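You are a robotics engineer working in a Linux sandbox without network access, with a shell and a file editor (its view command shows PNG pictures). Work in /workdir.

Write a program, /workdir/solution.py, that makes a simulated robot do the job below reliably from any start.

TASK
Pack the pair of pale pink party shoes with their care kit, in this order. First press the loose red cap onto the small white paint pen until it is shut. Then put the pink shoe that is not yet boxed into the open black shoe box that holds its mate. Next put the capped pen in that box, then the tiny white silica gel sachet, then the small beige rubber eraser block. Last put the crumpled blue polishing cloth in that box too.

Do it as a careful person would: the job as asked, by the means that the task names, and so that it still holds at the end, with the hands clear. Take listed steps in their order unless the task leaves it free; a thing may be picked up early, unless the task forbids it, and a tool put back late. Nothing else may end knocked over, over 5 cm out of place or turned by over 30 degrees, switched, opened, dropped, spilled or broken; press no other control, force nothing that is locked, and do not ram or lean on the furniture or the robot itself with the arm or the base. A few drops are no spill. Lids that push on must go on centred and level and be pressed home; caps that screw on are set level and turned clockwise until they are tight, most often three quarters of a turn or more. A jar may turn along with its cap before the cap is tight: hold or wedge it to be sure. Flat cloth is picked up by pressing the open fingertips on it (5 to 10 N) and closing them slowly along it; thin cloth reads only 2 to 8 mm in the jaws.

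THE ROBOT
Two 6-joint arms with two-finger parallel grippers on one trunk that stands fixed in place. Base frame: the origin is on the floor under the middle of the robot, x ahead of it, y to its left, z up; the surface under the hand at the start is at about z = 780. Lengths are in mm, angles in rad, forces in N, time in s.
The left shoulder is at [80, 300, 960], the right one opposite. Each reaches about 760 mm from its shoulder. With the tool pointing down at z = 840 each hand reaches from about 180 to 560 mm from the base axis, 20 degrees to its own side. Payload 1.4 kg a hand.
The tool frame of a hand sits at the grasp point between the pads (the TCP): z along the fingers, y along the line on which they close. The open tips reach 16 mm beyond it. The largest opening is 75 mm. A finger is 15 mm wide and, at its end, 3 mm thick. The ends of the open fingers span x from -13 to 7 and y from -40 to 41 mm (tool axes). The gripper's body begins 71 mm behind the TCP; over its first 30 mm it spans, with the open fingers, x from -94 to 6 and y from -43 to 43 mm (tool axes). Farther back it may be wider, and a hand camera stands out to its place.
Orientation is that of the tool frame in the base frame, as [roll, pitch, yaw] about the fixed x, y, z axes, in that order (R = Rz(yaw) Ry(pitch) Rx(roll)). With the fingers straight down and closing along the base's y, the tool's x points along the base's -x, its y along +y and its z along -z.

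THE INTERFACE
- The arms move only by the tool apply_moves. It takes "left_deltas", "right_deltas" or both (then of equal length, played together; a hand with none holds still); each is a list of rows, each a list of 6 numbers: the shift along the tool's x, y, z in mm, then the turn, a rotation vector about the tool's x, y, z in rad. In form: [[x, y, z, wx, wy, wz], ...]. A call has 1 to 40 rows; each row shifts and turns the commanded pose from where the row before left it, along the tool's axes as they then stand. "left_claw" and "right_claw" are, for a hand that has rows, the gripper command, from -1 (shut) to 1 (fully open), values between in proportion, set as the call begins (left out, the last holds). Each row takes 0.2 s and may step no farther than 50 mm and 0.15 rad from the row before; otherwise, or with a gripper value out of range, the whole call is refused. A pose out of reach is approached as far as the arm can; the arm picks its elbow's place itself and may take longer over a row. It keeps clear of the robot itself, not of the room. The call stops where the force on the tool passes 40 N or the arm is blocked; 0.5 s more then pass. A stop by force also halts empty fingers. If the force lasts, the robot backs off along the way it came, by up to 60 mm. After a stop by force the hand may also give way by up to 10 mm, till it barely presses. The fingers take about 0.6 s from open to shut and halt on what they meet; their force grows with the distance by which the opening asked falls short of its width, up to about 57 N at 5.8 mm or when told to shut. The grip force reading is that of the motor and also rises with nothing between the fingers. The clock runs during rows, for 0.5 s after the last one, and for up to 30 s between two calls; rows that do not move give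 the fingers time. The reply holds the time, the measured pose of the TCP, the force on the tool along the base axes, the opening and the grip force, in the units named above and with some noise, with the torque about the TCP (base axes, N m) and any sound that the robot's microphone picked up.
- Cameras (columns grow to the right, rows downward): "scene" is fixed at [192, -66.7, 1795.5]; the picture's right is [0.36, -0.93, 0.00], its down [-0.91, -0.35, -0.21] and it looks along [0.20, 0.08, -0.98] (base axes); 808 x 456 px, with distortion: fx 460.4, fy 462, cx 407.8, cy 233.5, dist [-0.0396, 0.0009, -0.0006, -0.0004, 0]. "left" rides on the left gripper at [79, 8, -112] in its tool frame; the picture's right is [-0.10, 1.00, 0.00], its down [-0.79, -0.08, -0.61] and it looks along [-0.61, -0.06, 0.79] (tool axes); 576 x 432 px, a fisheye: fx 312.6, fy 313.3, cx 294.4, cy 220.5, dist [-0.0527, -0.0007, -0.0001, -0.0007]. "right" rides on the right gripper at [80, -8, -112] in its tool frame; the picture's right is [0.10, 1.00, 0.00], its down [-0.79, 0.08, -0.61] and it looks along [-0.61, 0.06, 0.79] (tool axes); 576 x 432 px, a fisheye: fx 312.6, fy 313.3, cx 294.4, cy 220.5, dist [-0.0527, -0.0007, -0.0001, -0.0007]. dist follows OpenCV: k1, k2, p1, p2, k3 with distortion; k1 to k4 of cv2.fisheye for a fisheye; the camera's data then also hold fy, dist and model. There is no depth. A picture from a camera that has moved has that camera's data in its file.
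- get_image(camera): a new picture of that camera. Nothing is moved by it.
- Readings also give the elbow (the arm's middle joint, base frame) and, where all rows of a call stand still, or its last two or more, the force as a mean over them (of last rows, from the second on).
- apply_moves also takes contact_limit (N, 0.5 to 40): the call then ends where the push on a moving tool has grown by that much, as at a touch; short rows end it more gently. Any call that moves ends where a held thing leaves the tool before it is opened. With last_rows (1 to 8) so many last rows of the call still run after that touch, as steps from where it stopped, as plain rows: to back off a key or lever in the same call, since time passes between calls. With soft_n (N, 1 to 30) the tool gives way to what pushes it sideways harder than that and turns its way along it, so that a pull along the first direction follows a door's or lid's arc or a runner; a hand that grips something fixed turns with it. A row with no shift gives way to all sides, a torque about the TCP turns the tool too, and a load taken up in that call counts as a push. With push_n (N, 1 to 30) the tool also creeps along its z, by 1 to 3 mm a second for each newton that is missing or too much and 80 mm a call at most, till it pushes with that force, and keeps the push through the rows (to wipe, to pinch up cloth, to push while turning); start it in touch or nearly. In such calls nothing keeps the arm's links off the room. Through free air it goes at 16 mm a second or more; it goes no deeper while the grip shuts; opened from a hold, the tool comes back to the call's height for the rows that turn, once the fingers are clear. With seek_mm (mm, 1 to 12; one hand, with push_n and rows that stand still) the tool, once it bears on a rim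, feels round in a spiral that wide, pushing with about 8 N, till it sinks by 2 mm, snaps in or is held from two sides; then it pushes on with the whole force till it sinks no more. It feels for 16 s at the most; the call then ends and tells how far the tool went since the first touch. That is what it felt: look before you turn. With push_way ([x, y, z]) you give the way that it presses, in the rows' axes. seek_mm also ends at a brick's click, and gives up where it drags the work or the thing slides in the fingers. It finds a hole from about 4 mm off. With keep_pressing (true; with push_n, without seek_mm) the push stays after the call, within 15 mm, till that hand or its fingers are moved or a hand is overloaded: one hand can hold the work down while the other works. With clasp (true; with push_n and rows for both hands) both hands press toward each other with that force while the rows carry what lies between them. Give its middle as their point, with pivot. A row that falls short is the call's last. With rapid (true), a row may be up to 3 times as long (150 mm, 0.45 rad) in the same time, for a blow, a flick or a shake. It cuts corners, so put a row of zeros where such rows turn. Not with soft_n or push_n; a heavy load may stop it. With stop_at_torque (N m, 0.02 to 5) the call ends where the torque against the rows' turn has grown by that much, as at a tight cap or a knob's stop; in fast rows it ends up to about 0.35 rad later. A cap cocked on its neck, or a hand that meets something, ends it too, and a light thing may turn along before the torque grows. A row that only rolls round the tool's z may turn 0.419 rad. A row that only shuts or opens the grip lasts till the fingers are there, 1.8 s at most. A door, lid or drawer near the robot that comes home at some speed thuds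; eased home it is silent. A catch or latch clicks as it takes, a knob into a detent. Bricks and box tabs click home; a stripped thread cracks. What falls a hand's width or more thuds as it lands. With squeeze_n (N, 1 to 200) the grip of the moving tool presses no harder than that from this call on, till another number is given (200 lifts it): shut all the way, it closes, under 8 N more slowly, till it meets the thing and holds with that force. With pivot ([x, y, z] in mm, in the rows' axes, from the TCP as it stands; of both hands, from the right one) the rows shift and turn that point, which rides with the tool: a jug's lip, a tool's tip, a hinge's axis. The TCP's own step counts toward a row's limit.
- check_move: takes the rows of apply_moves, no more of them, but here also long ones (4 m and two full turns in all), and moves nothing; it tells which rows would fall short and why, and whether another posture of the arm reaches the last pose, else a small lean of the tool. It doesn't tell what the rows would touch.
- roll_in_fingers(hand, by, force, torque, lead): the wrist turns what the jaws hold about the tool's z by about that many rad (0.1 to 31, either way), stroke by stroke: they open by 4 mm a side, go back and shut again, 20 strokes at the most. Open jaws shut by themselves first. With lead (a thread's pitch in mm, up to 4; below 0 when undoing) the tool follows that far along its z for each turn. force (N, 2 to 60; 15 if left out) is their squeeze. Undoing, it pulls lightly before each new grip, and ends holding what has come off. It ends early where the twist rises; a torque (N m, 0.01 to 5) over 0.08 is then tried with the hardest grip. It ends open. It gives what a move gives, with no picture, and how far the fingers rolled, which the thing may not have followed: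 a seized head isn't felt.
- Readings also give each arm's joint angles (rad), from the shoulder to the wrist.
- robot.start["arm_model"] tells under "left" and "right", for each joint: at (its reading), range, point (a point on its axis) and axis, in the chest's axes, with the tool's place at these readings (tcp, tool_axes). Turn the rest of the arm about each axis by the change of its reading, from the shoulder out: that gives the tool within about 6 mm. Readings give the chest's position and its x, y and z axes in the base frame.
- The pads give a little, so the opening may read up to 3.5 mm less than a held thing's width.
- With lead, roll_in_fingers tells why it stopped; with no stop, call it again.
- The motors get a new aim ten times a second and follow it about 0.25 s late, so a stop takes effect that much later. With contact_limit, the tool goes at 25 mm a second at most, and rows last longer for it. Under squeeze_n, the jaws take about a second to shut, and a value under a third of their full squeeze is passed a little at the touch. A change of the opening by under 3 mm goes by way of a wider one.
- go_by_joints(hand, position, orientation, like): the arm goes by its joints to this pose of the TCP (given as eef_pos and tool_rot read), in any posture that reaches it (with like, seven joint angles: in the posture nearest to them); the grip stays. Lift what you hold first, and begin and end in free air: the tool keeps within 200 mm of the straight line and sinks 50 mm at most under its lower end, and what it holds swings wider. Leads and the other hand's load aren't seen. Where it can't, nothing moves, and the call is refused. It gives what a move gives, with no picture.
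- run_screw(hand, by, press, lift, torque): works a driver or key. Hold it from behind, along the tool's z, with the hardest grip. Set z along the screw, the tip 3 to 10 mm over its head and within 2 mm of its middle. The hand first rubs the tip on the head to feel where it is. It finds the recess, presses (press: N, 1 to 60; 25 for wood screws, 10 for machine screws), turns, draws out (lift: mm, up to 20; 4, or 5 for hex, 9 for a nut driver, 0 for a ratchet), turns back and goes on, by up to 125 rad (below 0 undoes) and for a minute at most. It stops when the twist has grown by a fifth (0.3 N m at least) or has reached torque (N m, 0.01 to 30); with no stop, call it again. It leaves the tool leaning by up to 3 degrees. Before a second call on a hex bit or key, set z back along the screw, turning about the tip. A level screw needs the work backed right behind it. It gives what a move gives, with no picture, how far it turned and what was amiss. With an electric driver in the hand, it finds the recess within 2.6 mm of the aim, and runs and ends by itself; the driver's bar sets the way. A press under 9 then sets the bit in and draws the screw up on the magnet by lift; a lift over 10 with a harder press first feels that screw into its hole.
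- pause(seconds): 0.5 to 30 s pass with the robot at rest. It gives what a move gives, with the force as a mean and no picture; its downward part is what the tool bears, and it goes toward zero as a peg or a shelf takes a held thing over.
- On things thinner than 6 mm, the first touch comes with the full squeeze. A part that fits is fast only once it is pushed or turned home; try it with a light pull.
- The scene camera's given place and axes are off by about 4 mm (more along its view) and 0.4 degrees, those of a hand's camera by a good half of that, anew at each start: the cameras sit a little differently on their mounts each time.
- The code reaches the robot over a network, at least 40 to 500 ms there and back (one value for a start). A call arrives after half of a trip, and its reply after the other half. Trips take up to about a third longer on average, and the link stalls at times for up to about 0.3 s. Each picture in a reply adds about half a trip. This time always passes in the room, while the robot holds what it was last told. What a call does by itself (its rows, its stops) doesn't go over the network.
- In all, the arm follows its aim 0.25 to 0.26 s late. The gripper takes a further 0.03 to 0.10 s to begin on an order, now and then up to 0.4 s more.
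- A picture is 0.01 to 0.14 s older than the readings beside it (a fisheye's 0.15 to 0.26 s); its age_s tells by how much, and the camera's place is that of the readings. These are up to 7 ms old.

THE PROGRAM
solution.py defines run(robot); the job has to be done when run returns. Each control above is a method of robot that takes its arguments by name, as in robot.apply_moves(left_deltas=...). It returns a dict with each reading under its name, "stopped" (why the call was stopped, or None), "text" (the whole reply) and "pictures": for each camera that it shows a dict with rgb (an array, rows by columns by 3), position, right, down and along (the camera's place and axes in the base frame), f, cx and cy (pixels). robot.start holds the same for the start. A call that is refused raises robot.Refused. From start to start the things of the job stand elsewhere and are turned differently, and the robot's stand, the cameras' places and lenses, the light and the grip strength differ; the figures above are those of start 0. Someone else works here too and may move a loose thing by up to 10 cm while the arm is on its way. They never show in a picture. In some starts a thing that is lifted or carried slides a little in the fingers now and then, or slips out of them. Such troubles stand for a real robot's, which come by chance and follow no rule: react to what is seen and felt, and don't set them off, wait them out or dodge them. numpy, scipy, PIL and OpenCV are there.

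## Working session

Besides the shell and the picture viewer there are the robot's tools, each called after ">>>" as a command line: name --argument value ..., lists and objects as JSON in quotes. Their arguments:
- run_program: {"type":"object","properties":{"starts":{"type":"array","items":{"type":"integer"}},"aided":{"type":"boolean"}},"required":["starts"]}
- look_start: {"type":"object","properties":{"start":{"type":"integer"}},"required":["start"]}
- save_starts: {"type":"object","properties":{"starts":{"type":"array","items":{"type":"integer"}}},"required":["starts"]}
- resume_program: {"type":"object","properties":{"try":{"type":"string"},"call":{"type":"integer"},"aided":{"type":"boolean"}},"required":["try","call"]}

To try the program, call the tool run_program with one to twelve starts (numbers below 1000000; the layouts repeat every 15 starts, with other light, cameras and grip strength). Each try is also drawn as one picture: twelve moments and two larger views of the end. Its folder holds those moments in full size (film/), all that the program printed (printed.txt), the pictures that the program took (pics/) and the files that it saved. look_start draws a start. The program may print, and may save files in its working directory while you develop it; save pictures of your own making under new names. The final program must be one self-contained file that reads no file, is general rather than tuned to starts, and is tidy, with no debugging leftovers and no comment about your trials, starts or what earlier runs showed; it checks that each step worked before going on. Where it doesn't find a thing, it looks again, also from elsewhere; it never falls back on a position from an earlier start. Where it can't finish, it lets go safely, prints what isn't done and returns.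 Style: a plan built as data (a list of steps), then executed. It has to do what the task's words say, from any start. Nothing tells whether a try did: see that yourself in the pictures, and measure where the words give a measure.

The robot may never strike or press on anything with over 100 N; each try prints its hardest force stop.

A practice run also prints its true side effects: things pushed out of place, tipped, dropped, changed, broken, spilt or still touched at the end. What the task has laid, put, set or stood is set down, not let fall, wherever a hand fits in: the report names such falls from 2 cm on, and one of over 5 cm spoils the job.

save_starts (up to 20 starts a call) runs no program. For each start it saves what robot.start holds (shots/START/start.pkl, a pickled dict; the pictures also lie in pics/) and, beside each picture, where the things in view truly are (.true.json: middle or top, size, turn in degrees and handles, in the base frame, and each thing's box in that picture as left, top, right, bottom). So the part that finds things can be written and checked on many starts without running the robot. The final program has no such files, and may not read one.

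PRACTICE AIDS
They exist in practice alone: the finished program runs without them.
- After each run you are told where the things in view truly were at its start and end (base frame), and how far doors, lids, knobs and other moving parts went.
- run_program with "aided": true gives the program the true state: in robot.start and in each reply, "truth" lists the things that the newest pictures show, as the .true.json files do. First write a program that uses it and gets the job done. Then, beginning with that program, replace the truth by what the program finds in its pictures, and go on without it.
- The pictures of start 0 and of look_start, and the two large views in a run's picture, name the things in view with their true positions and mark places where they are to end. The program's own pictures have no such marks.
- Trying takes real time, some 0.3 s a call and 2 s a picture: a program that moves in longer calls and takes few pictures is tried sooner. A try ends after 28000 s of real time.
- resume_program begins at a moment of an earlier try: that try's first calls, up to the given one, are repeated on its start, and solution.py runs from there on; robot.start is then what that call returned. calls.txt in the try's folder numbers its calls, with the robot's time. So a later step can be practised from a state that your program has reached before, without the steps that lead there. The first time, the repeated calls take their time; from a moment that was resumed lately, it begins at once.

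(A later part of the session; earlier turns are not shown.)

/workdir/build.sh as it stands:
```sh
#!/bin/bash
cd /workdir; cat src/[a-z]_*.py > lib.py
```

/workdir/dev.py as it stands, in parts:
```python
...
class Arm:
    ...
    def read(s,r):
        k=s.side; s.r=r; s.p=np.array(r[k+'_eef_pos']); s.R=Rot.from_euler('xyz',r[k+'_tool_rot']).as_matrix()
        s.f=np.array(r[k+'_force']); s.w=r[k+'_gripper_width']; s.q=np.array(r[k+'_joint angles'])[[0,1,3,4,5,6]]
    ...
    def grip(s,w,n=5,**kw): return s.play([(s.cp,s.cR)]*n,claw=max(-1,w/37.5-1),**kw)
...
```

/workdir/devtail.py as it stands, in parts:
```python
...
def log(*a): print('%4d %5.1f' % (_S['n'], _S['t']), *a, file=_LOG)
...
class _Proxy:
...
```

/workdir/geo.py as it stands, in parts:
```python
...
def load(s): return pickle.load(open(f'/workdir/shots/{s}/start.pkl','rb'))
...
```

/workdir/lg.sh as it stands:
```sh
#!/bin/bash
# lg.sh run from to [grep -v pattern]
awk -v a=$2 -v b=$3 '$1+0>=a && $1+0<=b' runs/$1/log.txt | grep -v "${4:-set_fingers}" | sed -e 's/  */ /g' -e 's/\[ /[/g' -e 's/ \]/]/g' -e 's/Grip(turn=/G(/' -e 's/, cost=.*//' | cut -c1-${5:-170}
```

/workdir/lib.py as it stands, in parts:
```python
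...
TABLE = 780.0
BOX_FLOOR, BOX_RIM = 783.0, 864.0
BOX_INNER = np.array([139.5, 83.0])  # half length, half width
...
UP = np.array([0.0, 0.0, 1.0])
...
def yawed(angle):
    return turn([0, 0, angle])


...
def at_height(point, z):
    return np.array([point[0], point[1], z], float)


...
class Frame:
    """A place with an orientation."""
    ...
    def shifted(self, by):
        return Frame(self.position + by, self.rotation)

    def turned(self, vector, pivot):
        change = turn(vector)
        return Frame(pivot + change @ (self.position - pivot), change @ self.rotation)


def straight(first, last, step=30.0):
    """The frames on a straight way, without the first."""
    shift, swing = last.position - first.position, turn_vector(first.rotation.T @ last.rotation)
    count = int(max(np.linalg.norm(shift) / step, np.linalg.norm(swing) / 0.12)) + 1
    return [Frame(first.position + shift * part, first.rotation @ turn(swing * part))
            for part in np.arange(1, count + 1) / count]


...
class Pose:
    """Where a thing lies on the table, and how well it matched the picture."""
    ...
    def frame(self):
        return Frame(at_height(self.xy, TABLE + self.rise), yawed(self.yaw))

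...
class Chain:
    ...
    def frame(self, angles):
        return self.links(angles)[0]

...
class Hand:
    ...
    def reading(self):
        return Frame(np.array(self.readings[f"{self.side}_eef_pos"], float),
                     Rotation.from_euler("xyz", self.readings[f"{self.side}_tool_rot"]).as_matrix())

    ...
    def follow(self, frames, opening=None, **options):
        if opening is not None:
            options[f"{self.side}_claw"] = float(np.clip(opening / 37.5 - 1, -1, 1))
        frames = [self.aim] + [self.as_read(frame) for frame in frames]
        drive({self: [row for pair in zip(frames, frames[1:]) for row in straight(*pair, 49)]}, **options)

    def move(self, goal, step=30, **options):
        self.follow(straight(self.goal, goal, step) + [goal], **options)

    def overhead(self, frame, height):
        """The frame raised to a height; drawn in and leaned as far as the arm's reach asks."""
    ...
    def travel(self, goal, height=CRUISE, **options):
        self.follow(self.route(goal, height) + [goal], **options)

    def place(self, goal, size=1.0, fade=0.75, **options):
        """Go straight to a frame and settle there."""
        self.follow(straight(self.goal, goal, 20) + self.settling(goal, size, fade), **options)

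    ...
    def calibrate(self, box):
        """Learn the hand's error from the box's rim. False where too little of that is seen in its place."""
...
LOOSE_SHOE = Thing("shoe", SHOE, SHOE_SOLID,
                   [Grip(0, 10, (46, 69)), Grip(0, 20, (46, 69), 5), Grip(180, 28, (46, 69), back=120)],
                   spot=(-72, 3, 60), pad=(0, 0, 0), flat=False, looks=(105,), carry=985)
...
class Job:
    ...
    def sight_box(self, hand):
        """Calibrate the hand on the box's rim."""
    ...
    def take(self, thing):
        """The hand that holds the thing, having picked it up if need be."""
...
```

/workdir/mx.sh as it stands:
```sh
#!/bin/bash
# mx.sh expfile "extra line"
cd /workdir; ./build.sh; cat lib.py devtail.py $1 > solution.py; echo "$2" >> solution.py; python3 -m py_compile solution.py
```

>>> resume_program --try "029_start51" --call 68 --aided true

```text
start 51: the program ran to its end; ended at 177 s after 11 calls; force stops 0; side effects: shoe right chain is still touched; picture: runs/037_start51/film.png
truly, at the start (base frame, mm): paint pen middle [345.0, 138.0, 786.0], turned -88.0 degrees; right party shoe middle [399.0, -249.0, 836.0], turned 88.0 degrees; open shoe box top [411.0, -57.0, 783.0], turned -92.0 degrees; silica gel sachet middle [328.0, 201.0, 781.0], turned 96.0 degrees; crepe eraser middle [378.0, 83.0, 788.0], turned 160.0 degrees; polishing cloth middle [700.0, -207.0, 788.0], its own corners [[702.0, -128.0, 803.0], [617.0, -239.0, 781.0], [664.0, -252.0, 791.0], [763.0, -201.0, 799.0]], 94% lying open; pink right shoe ankle chain middle [444.0, -281.0, 831.0], turned to 0.0 degrees (shut -70.0, open 70.0); short end of the ankle strap middle [499.0, -263.0, 871.0]; shoe brush middle [372.0, -379.0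, 796.0], turned 19.0 degrees; hollow toe form middle [346.0, -247.0, 801.0], turned 88.0 degrees; ankle strap middle [501.0, -233.0, 827.0]; worn insole middle [398.0, -413.0, 790.0], its own corners [[316.0, -395.0, 793.0], [298.0, -439.0, 790.0], [489.0, -403.0, 791.0], [494.0, -385.0, 786.0]], 100% lying open; foam half insole middle [523.0, -295.0, 784.0], its own corners [[474.0, -261.0, 783.0], [454.0, -299.0, 784.0], [575.0, -330.0, 784.0], [589.0, -292.0, 784.0]], 100% lying open; suede brush middle [464.0, -436.0, 790.0], turned 16.0 degrees; pink left shoe ankle chain middle [355.0, -119.0, 831.0], turned to 0.0 degrees (shut -70.0, open 70.0); ankle strap middle [336.0, -109.0, 847.0]
truly, at the end (base frame, mm): paint pen middle [419.0, 126.0, 787.0], turned 94.0 degrees; right party shoe middle [393.0, -24.0, 845.0], turned 95.0 degrees; open shoe box top [404.0, -49.0, 784.0], turned -88.0 degrees; silica gel sachet middle [328.0, 201.0, 781.0], turned 96.0 degrees; crepe eraser middle [378.0, 83.0, 788.0], turned 160.0 degrees; polishing cloth middle [700.0, -207.0, 788.0], its own corners [[702.0, -128.0, 803.0], [617.0, -239.0, 781.0], [664.0, -252.0, 791.0], [763.0, -201.0, 799.0]], 94% lying open; short end of the ankle strap middle [501.0, -20.0, 872.0]; ankle strap middle [520.0, 1.0, 823.0]; pink right shoe ankle chain middle [441.0, -49.0, 832.0], turned to 12.5 degrees (shut -70.0, open 70.0); hollow toe form middle [456.0, -94.0, 807.0], turned -92.0 degrees; tissue plug middle [435.0, -90.0, 801.0]; shoe box middle [404.0, -49.0, 823.0], turned -88.0 degrees; tissue paper middle [385.0, -49.0, 792.0], its own corners [[270.0, 25.0, 809.0], [275.0, -137.0, 790.0], [537.0, -125.0, 787.0], [426.0, 35.0, 832.0]], 93% lying open; lid of the front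 GOLD EU 36 box middle [339.0, 502.0, 938.0], turned -89.0 degrees; left party shoe middle [401.0, -92.0, 839.0], turned -92.0 degrees; shoe box middle [339.0, 502.0, 910.0], turned -89.0 degrees
truly, parts that move: pink right shoe ankle chain turns from -70 (shut) to 70 (open) degrees: 0 at the start, -70 to 14.4 on the way, 12.5 at the end; pink left shoe ankle chain turns from -70 (shut) to 70 (open) degrees: 0 at the start, 0 to 0 on the way, 0 at the end
```

```bash
cd /workdir; ./mx.sh exp1.py "RESUME=('029_start51',68); PITCH=5; LANE=-4"
```

```text
(no output)
```

>>> resume_program --try "029_start51" --call 68 --aided true

```text
start 51: the program ran to its end; ended at 177 s after 11 calls; force stops 0; side effects: none; picture: runs/038_start51/film.png
truly, at the start (base frame, mm): paint pen middle [345.0, 138.0, 786.0], turned -88.0 degrees; right party shoe middle [399.0, -249.0, 836.0], turned 88.0 degrees; open shoe box top [411.0, -57.0, 783.0], turned -92.0 degrees; silica gel sachet middle [328.0, 201.0, 781.0], turned 96.0 degrees; crepe eraser middle [378.0, 83.0, 788.0], turned 160.0 degrees; polishing cloth middle [700.0, -207.0, 788.0], its own corners [[702.0, -128.0, 803.0], [617.0, -239.0, 781.0], [664.0, -252.0, 791.0], [763.0, -201.0, 799.0]], 94% lying open; pink right shoe ankle chain middle [444.0, -281.0, 831.0], turned to 0.0 degrees (shut -70.0, open 70.0); short end of the ankle strap middle [499.0, -263.0, 871.0]; shoe brush middle [372.0, -379.0, 796.0], turned 19.0 degrees; hollow toe form middle [346.0, -247.0, 801.0], turned 88.0 degrees; ankle strap middle [501.0, -233.0, 827.0]; worn insole middle [398.0, -413.0, 790.0], its own corners [[316.0, -395.0, 793.0], [298.0, -439.0, 790.0], [489.0, -403.0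, 791.0], [494.0, -385.0, 786.0]], 100% lying open; foam half insole middle [523.0, -295.0, 784.0], its own corners [[474.0, -261.0, 783.0], [454.0, -299.0, 784.0], [575.0, -330.0, 784.0], [589.0, -292.0, 784.0]], 100% lying open; suede brush middle [464.0, -436.0, 790.0], turned 16.0 degrees; pink left shoe ankle chain middle [355.0, -119.0, 831.0], turned to 0.0 degrees (shut -70.0, open 70.0); ankle strap middle [336.0, -109.0, 847.0]
truly, at the end (base frame, mm): paint pen middle [419.0, 126.0, 787.0], turned 94.0 degrees; right party shoe middle [397.0, -36.0, 845.0], turned 100.0 degrees; open shoe box top [407.0, -52.0, 784.0], turned -88.0 degrees; silica gel sachet middle [328.0, 201.0, 781.0], turned 96.0 degrees; crepe eraser middle [378.0, 83.0, 788.0], turned 160.0 degrees; polishing cloth middle [700.0, -207.0, 788.0], its own corners [[702.0, -128.0, 803.0], [617.0, -239.0, 781.0], [664.0, -252.0, 791.0], [763.0, -201.0, 799.0]], 94% lying open; short end of the ankle strap middle [502.0, -41.0, 866.0]; ankle strap middle [524.0, -8.0, 820.0]; pink right shoe ankle chain middle [446.0, -57.0, 828.0], turned to 20.3 degrees (shut -70.0, open 70.0); hollow toe form middle [455.0, -97.0, 807.0], turned -92.0 degrees; shoe box middle [406.0, -52.0, 823.0], turned -88.0 degrees; tissue plug middle [432.0, -92.0, 801.0]; tissue paper middle [384.0, -52.0, 793.0], its own corners [[267.0, 23.0, 809.0], [274.0, -140.0, 788.0], [536.0, -128.0, 786.0], [429.0, 29.0, 837.0]], 93% lying open; lid of the front GOLD EU 36 box middle [339.0, 502.0, 938.0], turned -89.0 degrees; left party shoe middle [399.0, -95.0, 839.0], turned -92.0 degrees; shoe box middle [339.0, 502.0, 910.0], turned -89.0 degrees
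truly, parts that move: pink right shoe ankle chain turns from -70 (shut) to 70 (open) degrees: 0 at the start, -70 to 20.3 on the way, 20.3 at the end; pink left shoe ankle chain turns from -70 (shut) to 70 (open) degrees: 0 at the start, 0 to 0 on the way, 0 at the end
```

```bash
cd /workdir; for r in 037 038; do ./lg.sh ${r}_start51 74 200 "travel r\|place r\|sink\|set_f\|move r" 260; echo; done
```

```text
 74 168.7 T real 31 right [401, -21, 908, 90, 5]; ankle [[520, -11, 965], [520, 2, 925], [518, 1, 813], [520, -11, 965], [519, 0, 886]]
 75 170.3 T real 39 right [401, -21, 888, 90, 5]; ankle [[520, -11, 945], [520, 1, 905], [518, 1, 793], [520, -11, 945], [519, 0, 867]]; left [403, -95, 838, -96, 0]
 76 172.0 T real 49 right [400, -22, 870, 90, 5]; ankle [[519, -12, 928], [519, 1, 888], [517, 1, 776], [519, -12, 928], [518, -1, 849]]
 77 173.6 T real 57 right [400, -20, 859, 88, 5]; ankle [[519, -15, 918], [519, -1, 836], [519, -2, 830], [519, -15, 918], [519, -4, 839]]
 78 175.3 T real 70 right [401, -19, 848, 88, 5]; ankle [[518, -15, 908], [520, 0, 756], [520, 0, 756], [518, -15, 908], [519, -3, 829]]; left [403, -98, 838, -97, 0]
 79 177.2 T real 102 right [395, -23, 845, 95, 8]; ankle [[526, 5, 819], [513, 9, 794], [516, -14, 896], [516, -14, 896], [519, 1, 823]]; shoe box [404, -50, 823, -88, 1]; left [401, -93, 839, -93, 1]
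 79 177.2 RELEASE took 31

 74 168.7 T real 29 right [407, -27, 917, 90, 7]; ankle [[531, -17, 963], [530, -5, 923], [527, -5, 811], [531, -17, 963], [528, -6, 884]]
 75 170.3 T real 37 right [407, -26, 905, 90, 6]; ankle [[530, -17, 952], [528, -3, 871], [528, -3, 800], [530, -17, 952], [528, -6, 873]]
 76 172.0 T real 48 right [406, -27, 880, 90, 6]; ankle [[529, -17, 927], [527, -4, 846], [526, -4, 775], [529, -17, 927], [527, -6, 849]]; left [401, -97, 838, -94, 0]
 77 173.7 T real 56 right [407, -24, 869, 88, 6]; ankle [[530, -20, 918], [529, -6, 836], [529, -6, 766], [530, -20, 918], [529, -8, 839]]
 78 175.3 T real 65 right [407, -24, 852, 88, 5]; ankle [[529, -20, 901], [529, -6, 749], [529, -6, 814], [529, -20, 901], [529, -8, 823]]
 79 177.2 T real 95 right [398, -37, 845, 100, 16]; ankle [[530, -7, 746], [519, 3, 812], [520, -24, 895], [520, -24, 895], [522, -6, 820]]; shoe box [407, -53, 823, -89, 1]; left [399, -96, 839, -93, 1]
 79 177.2 RELEASE took 29
```

```bash
cd /workdir; cat > exp2.py <<'E'
_last = {}
def _keep(s, r):
    _S['t'] = r.get('t', _S['t'])
    for t in r.get('truth', []):
        c = t.get('centre', t.get('top'))
        if t['name'] == 'right party shoe': _last['shoe'] = np.array(c)
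        if t['name'] == 'shoe box' and abs(c[1]) < 150: _last['box'] = np.array(c)
        if t['name'] == 'ankle strap' and abs(c[1] - _BY + 10) < 60 and c[2] > 800: _last['strap'] = np.array(t['corners'] + [c])
_Proxy.note = _keep
_BY = 0
MODES = []
def EXPERIMENT(self):
    thing = LOOSE_SHOE
    hand, mate = self.take(thing), self.shoes[0]
    side, facing = -np.sign(mate.y), 1 if hand.load.grip.turn == 0 else -1
    alongside = facing * np.cos(mate.yaw) > 0
    self.sight_box(hand)
    for n, (LANE, rate, amp, period) in enumerate(MODES):
        lane = (mate.y + side * (38 + BOX_INNER[1])) / 2 - side * (6 if alongside else 4) + LANE
        resting = Pose(4, lane, (np.pi if facing < 0 else 0))
        shoe = self.box.frame @ Frame(at_height(resting.xy, BOX_FLOOR - TABLE), yawed(resting.yaw))
        goal = shoe @ hand.load.frame.inverse
        inward = goal.turned(-side * facing * np.radians(5 if alongside else 3) * UP, goal.position)
        if n == 0:
            hand.travel(hand.overhead(inward, thing.carry), thing.carry)
            hand.calibrate(self.box)
            hand.place(inward.shifted(105 * UP))
        else:
            hand.follow(straight(hand.goal, inward.shifted(95 * UP), 12) + [inward.shifted(95 * UP)] * 5)
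        free = _last['strap'][-1] - _last['shoe']
        heights = np.arange(66, 24, -rate)
        hand.follow(straight(hand.goal, inward.shifted(66 * UP), 7) + [inward.shifted(h * UP + amp * np.sin(2 * np.pi * i / period) * shoe.rotation[:, 0]) for i, h in enumerate(heights)] + [inward.shifted(24 * UP)])
        s = _last['strap']
        log('TRIAL', (LANE, rate, amp, period), 'real %d' % (_time.time() - _T0), 'shoe', _last['shoe'], 'free', free, 'now', s[-1] - _last['shoe'], 'min z', s[:, 2].min(), 'box', _last.get('box'))
    hand.move(inward.shifted(95 * UP))
E
./mx.sh exp2.py "RESUME=('029_start51',68); MODES=[(l,)+m for l in (7,2,5) for m in ((1.5,7,8),(1.5,0,8),(7,0,8))]"
```

```text
(no output)
```

>>> resume_program --try "029_start51" --call 68 --aided true

```text
start 51: the program ran to its end; ended at 249 s after 23 calls; force stops 0; side effects: open box was pushed out of place; shoe right is still touched; shoe right chain is still touched; picture: runs/039_start51/film.png
truly, at the start (base frame, mm): paint pen middle [345.0, 138.0, 786.0], turned -88.0 degrees; right party shoe middle [399.0, -249.0, 836.0], turned 88.0 degrees; open shoe box top [411.0, -57.0, 783.0], turned -92.0 degrees; silica gel sachet middle [328.0, 201.0, 781.0], turned 96.0 degrees; crepe eraser middle [378.0, 83.0, 788.0], turned 160.0 degrees; polishing cloth middle [700.0, -207.0, 788.0], its own corners [[702.0, -128.0, 803.0], [617.0, -239.0, 781.0], [664.0, -252.0, 791.0], [763.0, -201.0, 799.0]], 94% lying open; pink right shoe ankle chain middle [444.0, -281.0, 831.0], turned to 0.0 degrees (shut -70.0, open 70.0); short end of the ankle strap middle [499.0, -263.0, 871.0]; shoe brush middle [372.0, -379.0, 796.0], turned 19.0 degrees; hollow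 toe form middle [346.0, -247.0, 801.0], turned 88.0 degrees; ankle strap middle [501.0, -233.0, 827.0]; worn insole middle [398.0, -413.0, 790.0], its own corners [[316.0, -395.0, 793.0], [298.0, -439.0, 790.0], [489.0, -403.0, 791.0], [494.0, -385.0, 786.0]], 100% lying open; foam half insole middle [523.0, -295.0, 784.0], its own corners [[474.0, -261.0, 783.0], [454.0, -299.0, 784.0], [575.0, -330.0, 784.0], [589.0, -292.0, 784.0]], 100% lying open; suede brush middle [464.0, -436.0, 790.0], turned 16.0 degrees; pink left shoe ankle chain middle [355.0, -119.0, 831.0], turned to 0.0 degrees (shut -70.0, open 70.0); ankle strap middle [336.0, -109.0, 847.0]
truly, at the end (base frame, mm): paint pen middle [419.0, 126.0, 787.0], turned 94.0 degrees; right party shoe middle [396.0, -28.0, 914.0], turned 91.0 degrees; silica gel sachet middle [328.0, 201.0, 781.0], turned 96.0 degrees; crepe eraser middle [378.0, 83.0, 788.0], turned 160.0 degrees; polishing cloth middle [700.0, -207.0, 788.0], its own corners [[702.0, -128.0, 803.0], [617.0, -239.0, 781.0], [664.0, -252.0, 791.0], [763.0, -201.0, 799.0]], 94% lying open; ankle strap middle [510.0, -9.0, 888.0]; short end of the ankle strap middle [498.0, -34.0, 946.0]; pink right shoe ankle chain middle [440.0, -53.0, 913.0], turned to -70.0 degrees (shut -70.0, open 70.0); lid of the front GOLD EU 36 box middle [339.0, 502.0, 938.0], turned -89.0 degrees; shoe box middle [410.0, -65.0, 836.0], turned -91.0 degrees; hollow toe form middle [452.0, -109.0, 812.0], turned -90.0 degrees; tissue paper middle [388.0, -58.0, 808.0], its own corners [[272.0, 15.0, 840.0], [273.0, -138.0, 785.0], [536.0, -138.0, 786.0], [441.0, 8.0, 867.0]], 87% lying open; tissue plug middle [429.0, -106.0, 806.0]; hollow toe form middle [342.0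, -32.0, 881.0], turned 91.0 degrees; shoe box middle [339.0, 502.0, 910.0], turned -89.0 degrees; left party shoe middle [397.0, -114.0, 844.0], turned -90.0 degrees
truly, parts that move: pink right shoe ankle chain turns from -70 (shut) to 70 (open) degrees: 0 at the start, -70 to 0 on the way, -70 at the end; pink left shoe ankle chain turns from -70 (shut) to 70 (open) degrees: 0 at the start, 0 to 0 on the way, 0 at the end
```

```bash
cd /workdir; grep -h "TRIAL\|!!\|Error" runs/039_start51/log.txt | cut -c12-200
```

```text
TRIAL (7, 1.5, 7, 8) real 130 shoe [398. -27. 856.] free [119.  23. -21.] now [120.  16. -16.] min z 786.0 box [411. -57. 822.]
TRIAL (7, 1.5, 0, 8) real 194 shoe [401. -24. 862.] free [118.  19. -20.] now [129.  19. -15.] min z 786.0 box [411. -57. 822.]
TRIAL (7, 7, 0, 8) real 232 shoe [403. -23. 864.] free [118.  21. -21.] now [128.  23. -15.] min z 786.0 box [411. -57. 822.]
TRIAL (2, 1.5, 7, 8) real 310 shoe [399. -29. 857.] free [115.  21. -22.] now [119.  16. -16.] min z 786.0 box [411. -57. 822.]
TRIAL (2, 1.5, 0, 8) real 362 shoe [402. -28. 863.] free [117.  20. -21.] now [127.  22. -15.] min z 786.0 box [411. -57. 822.]
TRIAL (2, 7, 0, 8) real 389 shoe [401. -28. 863.] free [116.  21. -22.] now [128.  22. -15.] min z 786.0 box [411. -57. 822.]
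TRIAL (5, 1.5, 7, 8) real 501 shoe [398. -27. 855.] free [118.  23. -21.] now [123.  12. -13.] min z 781.0 box [410. -58. 823.]
TRIAL (5, 1.5, 0, 8) real 618 shoe [400. -25. 858.] free [113.  19. -25.] now [121.  10. -13.] min z 781.0 box [411. -57. 824.]
TRIAL (5, 7, 0, 8) real 692 shoe [401. -24. 860.] free [114.  19. -26.] now [119.   9. -13.] min z 781.0 box [411. -57. 824.]
```

```bash
cd /workdir; python3 - <<'E'
s=open('exp2.py').read()
a=s.index("    for n, (LANE")
s=s[:a]+'''    for n, (LANE, mode) in enumerate(MODES):
        lane = (mate.y + side * (38 + BOX_INNER[1])) / 2 - side * (6 if alongside else 4) + LANE
        resting = Pose(4, lane, (np.pi if facing < 0 else 0))
        shoe = self.box.frame @ Frame(at_height(resting.xy, BOX_FLOOR - TABLE), yawed(resting.yaw))
        goal = shoe @ hand.load.frame.inverse
        inward = goal.turned(-side * facing * np.radians(5 if alongside else 3) * UP, goal.position)
        def at(h, d=0, pitch=0, out=0, f=inward):
            return f.turned(-np.radians(pitch) * shoe.rotation[:, 1], f.position).shifted(h * UP + d * shoe.rotation[:, 0] + out * side * self.box.frame.rotation[:, 1])
        way = WAYS[mode]
        first = at(*way[0][1:])
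        if n == 0:
            hand.travel(hand.overhead(first, thing.carry), thing.carry)
            hand.calibrate(self.box)
        else:
            hand.follow(straight(hand.goal, at(115), 15) + [at(130)])
        hand.place(first)
        log('TRIAL', LANE, mode, 'real %d' % (_time.time() - _T0), 'free', _last['strap'][-1] - _last['shoe'], 'box', _last.get('box'))
        for step, *where in way[1:]:
            hand.move(at(*where, f=goal if where[0] <= 20 else inward), step=step)
            s = _last['strap']
            log('   TRIAL at', where, 'shoe', _last['shoe'], 'strap', s[-1] - _last['shoe'], 'lowest', s[s[:, 2].argmin()], 'lag', hand.reading.position - hand.aim.position)
        if _last['strap'][:, 2].min() < 783: break
    log('TRIAL end', 'box', _last.get('box'))
WAYS = dict(slow=[(0, 105), (7, 66), (1, 30), (3, 0)],
            drag=[(0, 125, 80, 22, 6), (7, 88, 80, 22, 6), (6, 42, 8, 22, 0), (2, 20, 0, 5), (5, 0)])
'''
open('exp2.py','w').write(s)
E
./mx.sh exp2.py "RESUME=('029_start51',68); MODES=[(l,'slow') for l in (7,2,5,0,7,3)]"
```

```text
(no output)
```

>>> resume_program --try "029_start51" --call 68 --aided true

```text
start 51: the program ran to its end; ended at 200 s after 13 calls; force stops 0; side effects: shoe right is still touched; shoe right chain is still touched; picture: runs/040_start51/film.png
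truly, at the start (base frame, mm): paint pen middle [345.0, 138.0, 786.0], turned -88.0 degrees; right party shoe middle [399.0, -249.0, 836.0], turned 88.0 degrees; open shoe box top [411.0, -57.0, 783.0], turned -92.0 degrees; silica gel sachet middle [328.0, 201.0, 781.0], turned 96.0 degrees; crepe eraser middle [378.0, 83.0, 788.0], turned 160.0 degrees; polishing cloth middle [700.0, -207.0, 788.0], its own corners [[702.0, -128.0, 803.0], [617.0, -239.0, 781.0], [664.0, -252.0, 791.0], [763.0, -201.0, 799.0]], 94% lying open; pink right shoe ankle chain middle [444.0, -281.0, 831.0], turned to 0.0 degrees (shut -70.0, open 70.0); short end of the ankle strap middle [499.0, -263.0, 871.0]; shoe brush middle [372.0, -379.0, 796.0], turned 19.0 degrees; hollow toe form middle [346.0, -247.0, 801.0], turned 88.0 degrees; ankle strap middle [501.0, -233.0, 827.0]; worn insole middle [398.0, -413.0, 790.0], its own corners [[316.0, -395.0, 793.0], [298.0, -439.0, 790.0], [489.0, -403.0, 791.0], [494.0, -385.0, 786.0]], 100% lying open; foam half insole middle [523.0, -295.0, 784.0], its own corners [[474.0, -261.0, 783.0], [454.0, -299.0, 784.0], [575.0, -330.0, 784.0], [589.0, -292.0, 784.0]], 100% lying open; suede brush middle [464.0, -436.0, 790.0], turned 16.0 degrees; pink left shoe ankle chain middle [355.0, -119.0, 831.0], turned to 0.0 degrees (shut -70.0, open 70.0); ankle strap middle [336.0, -109.0, 847.0]
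truly, at the end (base frame, mm): paint pen middle [419.0, 126.0, 787.0], turned 94.0 degrees; right party shoe middle [399.0, -25.0, 846.0], turned 88.0 degrees; open shoe box top [411.0, -57.0, 783.0], turned -92.0 degrees; silica gel sachet middle [328.0, 201.0, 781.0], turned 96.0 degrees; crepe eraser middle [378.0, 83.0, 788.0], turned 160.0 degrees; polishing cloth middle [700.0, -207.0, 788.0], its own corners [[702.0, -128.0, 803.0], [617.0, -239.0, 781.0], [664.0, -252.0, 791.0], [763.0, -201.0, 799.0]], 94% lying open; short end of the ankle strap middle [499.0, -37.0, 881.0]; pink right shoe ankle chain middle [441.0, -52.0, 845.0], turned to -70.0 degrees (shut -70.0, open 70.0); shoe box middle [411.0, -57.0, 822.0], turned -92.0 degrees; hollow toe form middle [456.0, -103.0, 806.0], turned -93.0 degrees; tissue plug middle [434.0, -101.0, 799.0]; tissue paper middle [389.0, -55.0, 790.0], its own corners [[279.0, 18.0, 815.0], [274.0, -137.0, 784.0], [537.0, -138.0, 784.0], [433.0, 26.0, 828.0]], 92% lying open; lid of the front GOLD EU 36 box middle [339.0, 502.0, 938.0], turned -89.0 degrees; left party shoe middle [402.0, -100.0, 838.0], turned -93.0 degrees; hollow toe form middle [346.0, -26.0, 811.0], turned 88.0 degrees; shoe box middle [339.0, 502.0, 910.0], turned -89.0 degrees
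truly, parts that move: pink right shoe ankle chain turns from -70 (shut) to 70 (open) degrees: 0 at the start, -70 to 0 on the way, -70 at the end; pink left shoe ankle chain turns from -70 (shut) to 70 (open) degrees: 0 at the start, 0 to 0 on the way, 0 at the end
```

```bash
cd /workdir; grep -h "TRIAL\|!!\|Error" runs/040_start51/log.txt | grep -v "at .66" | cut -c12-200 | sed 's/  */ /g'; ./mx.sh exp2.py "RESUME=('029_start51',68); MODES=[(l,'drag') for l in (3,0,5,7)]"
```

```text
TRIAL 7 slow real 29 free [118. 24. -22.] box [411. -57. 822.]
 TRIAL at [30] shoe [399. -24. 863.] strap [128. 18. -17.] lowest [510. 4. 786.] lag [-4.1 -0.7 -5.8]
 TRIAL at [0] shoe [398. -23. 847.] strap [128. 10. -12.] lowest [509. 6. 786.] lag [-5.2 -1.2 7.8]
TRIAL 2 slow real 153 free [118. 24. -21.] box [411. -57. 822.]
 TRIAL at [30] shoe [398. -28. 866.] strap [117. 23. -21.] lowest [509. -7. 762.] lag [-4.9 0.4 -2.7]
 TRIAL at [0] shoe [399. -25. 846.] strap [118. 19. -20.] lowest [514. -5. 747.] lag [-4. 0.9 7.4]
TRIAL end box [411. -57. 822.]
```

>>> resume_program --try "029_start51" --call 68 --aided true

```text
start 51: the program ran to its end; ended at 232 s after 27 calls; force stops 0; side effects: shoe right is still touched; shoe right chain is still touched; picture: runs/041_start51/film.png
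truly, at the start (base frame, mm): paint pen middle [345.0, 138.0, 786.0], turned -88.0 degrees; right party shoe middle [399.0, -249.0, 836.0], turned 88.0 degrees; open shoe box top [411.0, -57.0, 783.0], turned -92.0 degrees; silica gel sachet middle [328.0, 201.0, 781.0], turned 96.0 degrees; crepe eraser middle [378.0, 83.0, 788.0], turned 160.0 degrees; polishing cloth middle [700.0, -207.0, 788.0], its own corners [[702.0, -128.0, 803.0], [617.0, -239.0, 781.0], [664.0, -252.0, 791.0], [763.0, -201.0, 799.0]], 94% lying open; pink right shoe ankle chain middle [444.0, -281.0, 831.0], turned to 0.0 degrees (shut -70.0, open 70.0); short end of the ankle strap middle [499.0, -263.0, 871.0]; shoe brush middle [372.0, -379.0, 796.0], turned 19.0 degrees; hollow toe form middle [346.0, -247.0, 801.0], turned 88.0 degrees; ankle strap middle [501.0, -233.0, 827.0]; worn insole middle [398.0, -413.0, 790.0], its own corners [[316.0, -395.0, 793.0], [298.0, -439.0, 790.0], [489.0, -403.0, 791.0], [494.0, -385.0, 786.0]], 100% lying open; foam half insole middle [523.0, -295.0, 784.0], its own corners [[474.0, -261.0, 783.0], [454.0, -299.0, 784.0], [575.0, -330.0, 784.0], [589.0, -292.0, 784.0]], 100% lying open; suede brush middle [464.0, -436.0, 790.0], turned 16.0 degrees; pink left shoe ankle chain middle [355.0, -119.0, 831.0], turned to 0.0 degrees (shut -70.0, open 70.0); ankle strap middle [336.0, -109.0, 847.0]
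truly, at the end (base frame, mm): paint pen middle [419.0, 126.0, 787.0], turned 94.0 degrees; right party shoe middle [391.0, -17.0, 872.0], turned 89.0 degrees; open shoe box top [409.0, -57.0, 783.0], turned -92.0 degrees; silica gel sachet middle [328.0, 201.0, 781.0], turned 96.0 degrees; crepe eraser middle [378.0, 83.0, 788.0], turned 160.0 degrees; polishing cloth middle [700.0, -207.0, 788.0], its own corners [[702.0, -128.0, 803.0], [617.0, -239.0, 781.0], [664.0, -252.0, 791.0], [763.0, -201.0, 799.0]], 94% lying open; short end of the ankle strap middle [497.0, -34.0, 867.0]; ankle strap middle [513.0, 1.0, 818.0]; pink right shoe ankle chain middle [430.0, -45.0, 856.0], turned to -70.0 degrees (shut -70.0, open 70.0); shoe box middle [409.0, -57.0, 822.0], turned -92.0 degrees; hollow toe form middle [455.0, -101.0, 806.0], turned -94.0 degrees; tissue plug middle [432.0, -99.0, 799.0]; tissue paper middle [389.0, -54.0, 792.0], its own corners [[274.0, 24.0, 813.0], [273.0, -137.0, 784.0], [536.0, -138.0, 785.0], [447.0, 26.0, 831.0]], 94% lying open; lid of the front GOLD EU 36 box middle [339.0, 502.0, 938.0], turned -89.0 degrees; left party shoe middle [401.0, -98.0, 838.0], turned -94.0 degrees; shoe box middle [339.0, 502.0, 910.0], turned -89.0 degrees
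truly, parts that move: pink right shoe ankle chain turns from -70 (shut) to 70 (open) degrees: 0 at the start, -70 to 0 on the way, -70 at the end; pink left shoe ankle chain turns from -70 (shut) to 70 (open) degrees: 0 at the start, 0 to 0 on the way, 0 at the end
```

```bash
cd /workdir; grep -h "TRIAL\|!!\|Error" runs/041_start51/log.txt | cut -c12-200 | sed 's/  */ /g'
```

```text
TRIAL 3 drag real 50 free [123. 18. -63.] box [411. -57. 822.]
 TRIAL at [88, 80, 22, 6] shoe [335. -14. 950.] strap [124. 25. -66.] lowest [460. -7. 809.] lag [ 3.6 -1.5 -11.8]
 TRIAL at [42, 8, 22, 0] shoe [399. -17. 892.] strap [115. 20. -54.] lowest [466. 1. 786.] lag [ 5.6 7.1 -15.5]
 TRIAL at [20, 0, 5] shoe [398. -22. 880.] strap [117. 15. -50.] lowest [465. 2. 786.] lag [-4. -4.6 -4.5]
 TRIAL at [0] shoe [397. -22. 871.] strap [122. 15. -52.] lowest [465. 3. 787.] lag [-2. -5. 1.3]
TRIAL 0 drag real 223 free [ 122. 18. -115.] box [409. -57. 822.]
 TRIAL at [88, 80, 22, 6] shoe [333. -13. 984.] strap [ 124. 17. -113.] lowest [432. -8. 804.] lag [-4.8 0.2 -8.3]
 TRIAL at [42, 8, 22, 0] shoe [403. -21. 933.] strap [ 94. 18. -94.] lowest [431. -6. 805.] lag [6. 6.1 1.5]
 TRIAL at [20, 0, 5] shoe [393. -22. 882.] strap [134. 16. -58.] lowest [485. -13. 787.] lag [ -9.5 -3. -12.2]
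 TRIAL at [0] shoe [392. -23. 872.] strap [136. 17. -52.] lowest [484. -12. 787.] lag [-7.5 -3.3 0.5]
TRIAL 5 drag real 351 free [ 125. 19. -113.] box [409. -57. 822.]
 TRIAL at [88, 80, 22, 6] shoe [332. -12. 984.] strap [ 121. 16. -113.] lowest [426. -9. 802.] lag [-5.9 -2.2 -8.6]
 TRIAL at [42, 8, 22, 0] shoe [403. -14. 924.] strap [ 91. 16. -88.] lowest [426. -7. 805.] lag [ 4.1 8. -15.9]
 TRIAL at [20, 0, 5] shoe [392. -18. 888.] strap [102. 14. -58.] lowest [427. -4. 807.] lag [-10.1 -3.3 -10.7]
 TRIAL at [0] shoe [391. -18. 872.] strap [102. 16. -50.] lowest [427. -2. 798.] lag [-8.7 -2.7 0.2]
TRIAL 7 drag real 499 free [ 129. 22. -106.] box [409. -57. 822.]
 TRIAL at [88, 80, 22, 6] shoe [333. -9. 983.] strap [ 121. 19. -113.] lowest [448. 10. 786.] lag [-5.1 -1.5 -8.6]
 TRIAL at [42, 8, 22, 0] shoe [402. -14. 922.] strap [110. 21. -94.] lowest [459. 5. 786.] lag [ 1.1 5.5 -20.2]
 TRIAL at [20, 0, 5] shoe [393. -16. 887.] strap [119. 18. -64.] lowest [458. 7. 786.] lag [ -9.4 -2.1 -10.8]
 TRIAL at [0] shoe [391. -17. 872.] strap [122. 18. -54.] lowest [458. 8. 787.] lag [-8.5 -2.7 -0.2]
TRIAL end box [409. -57. 822.]
```

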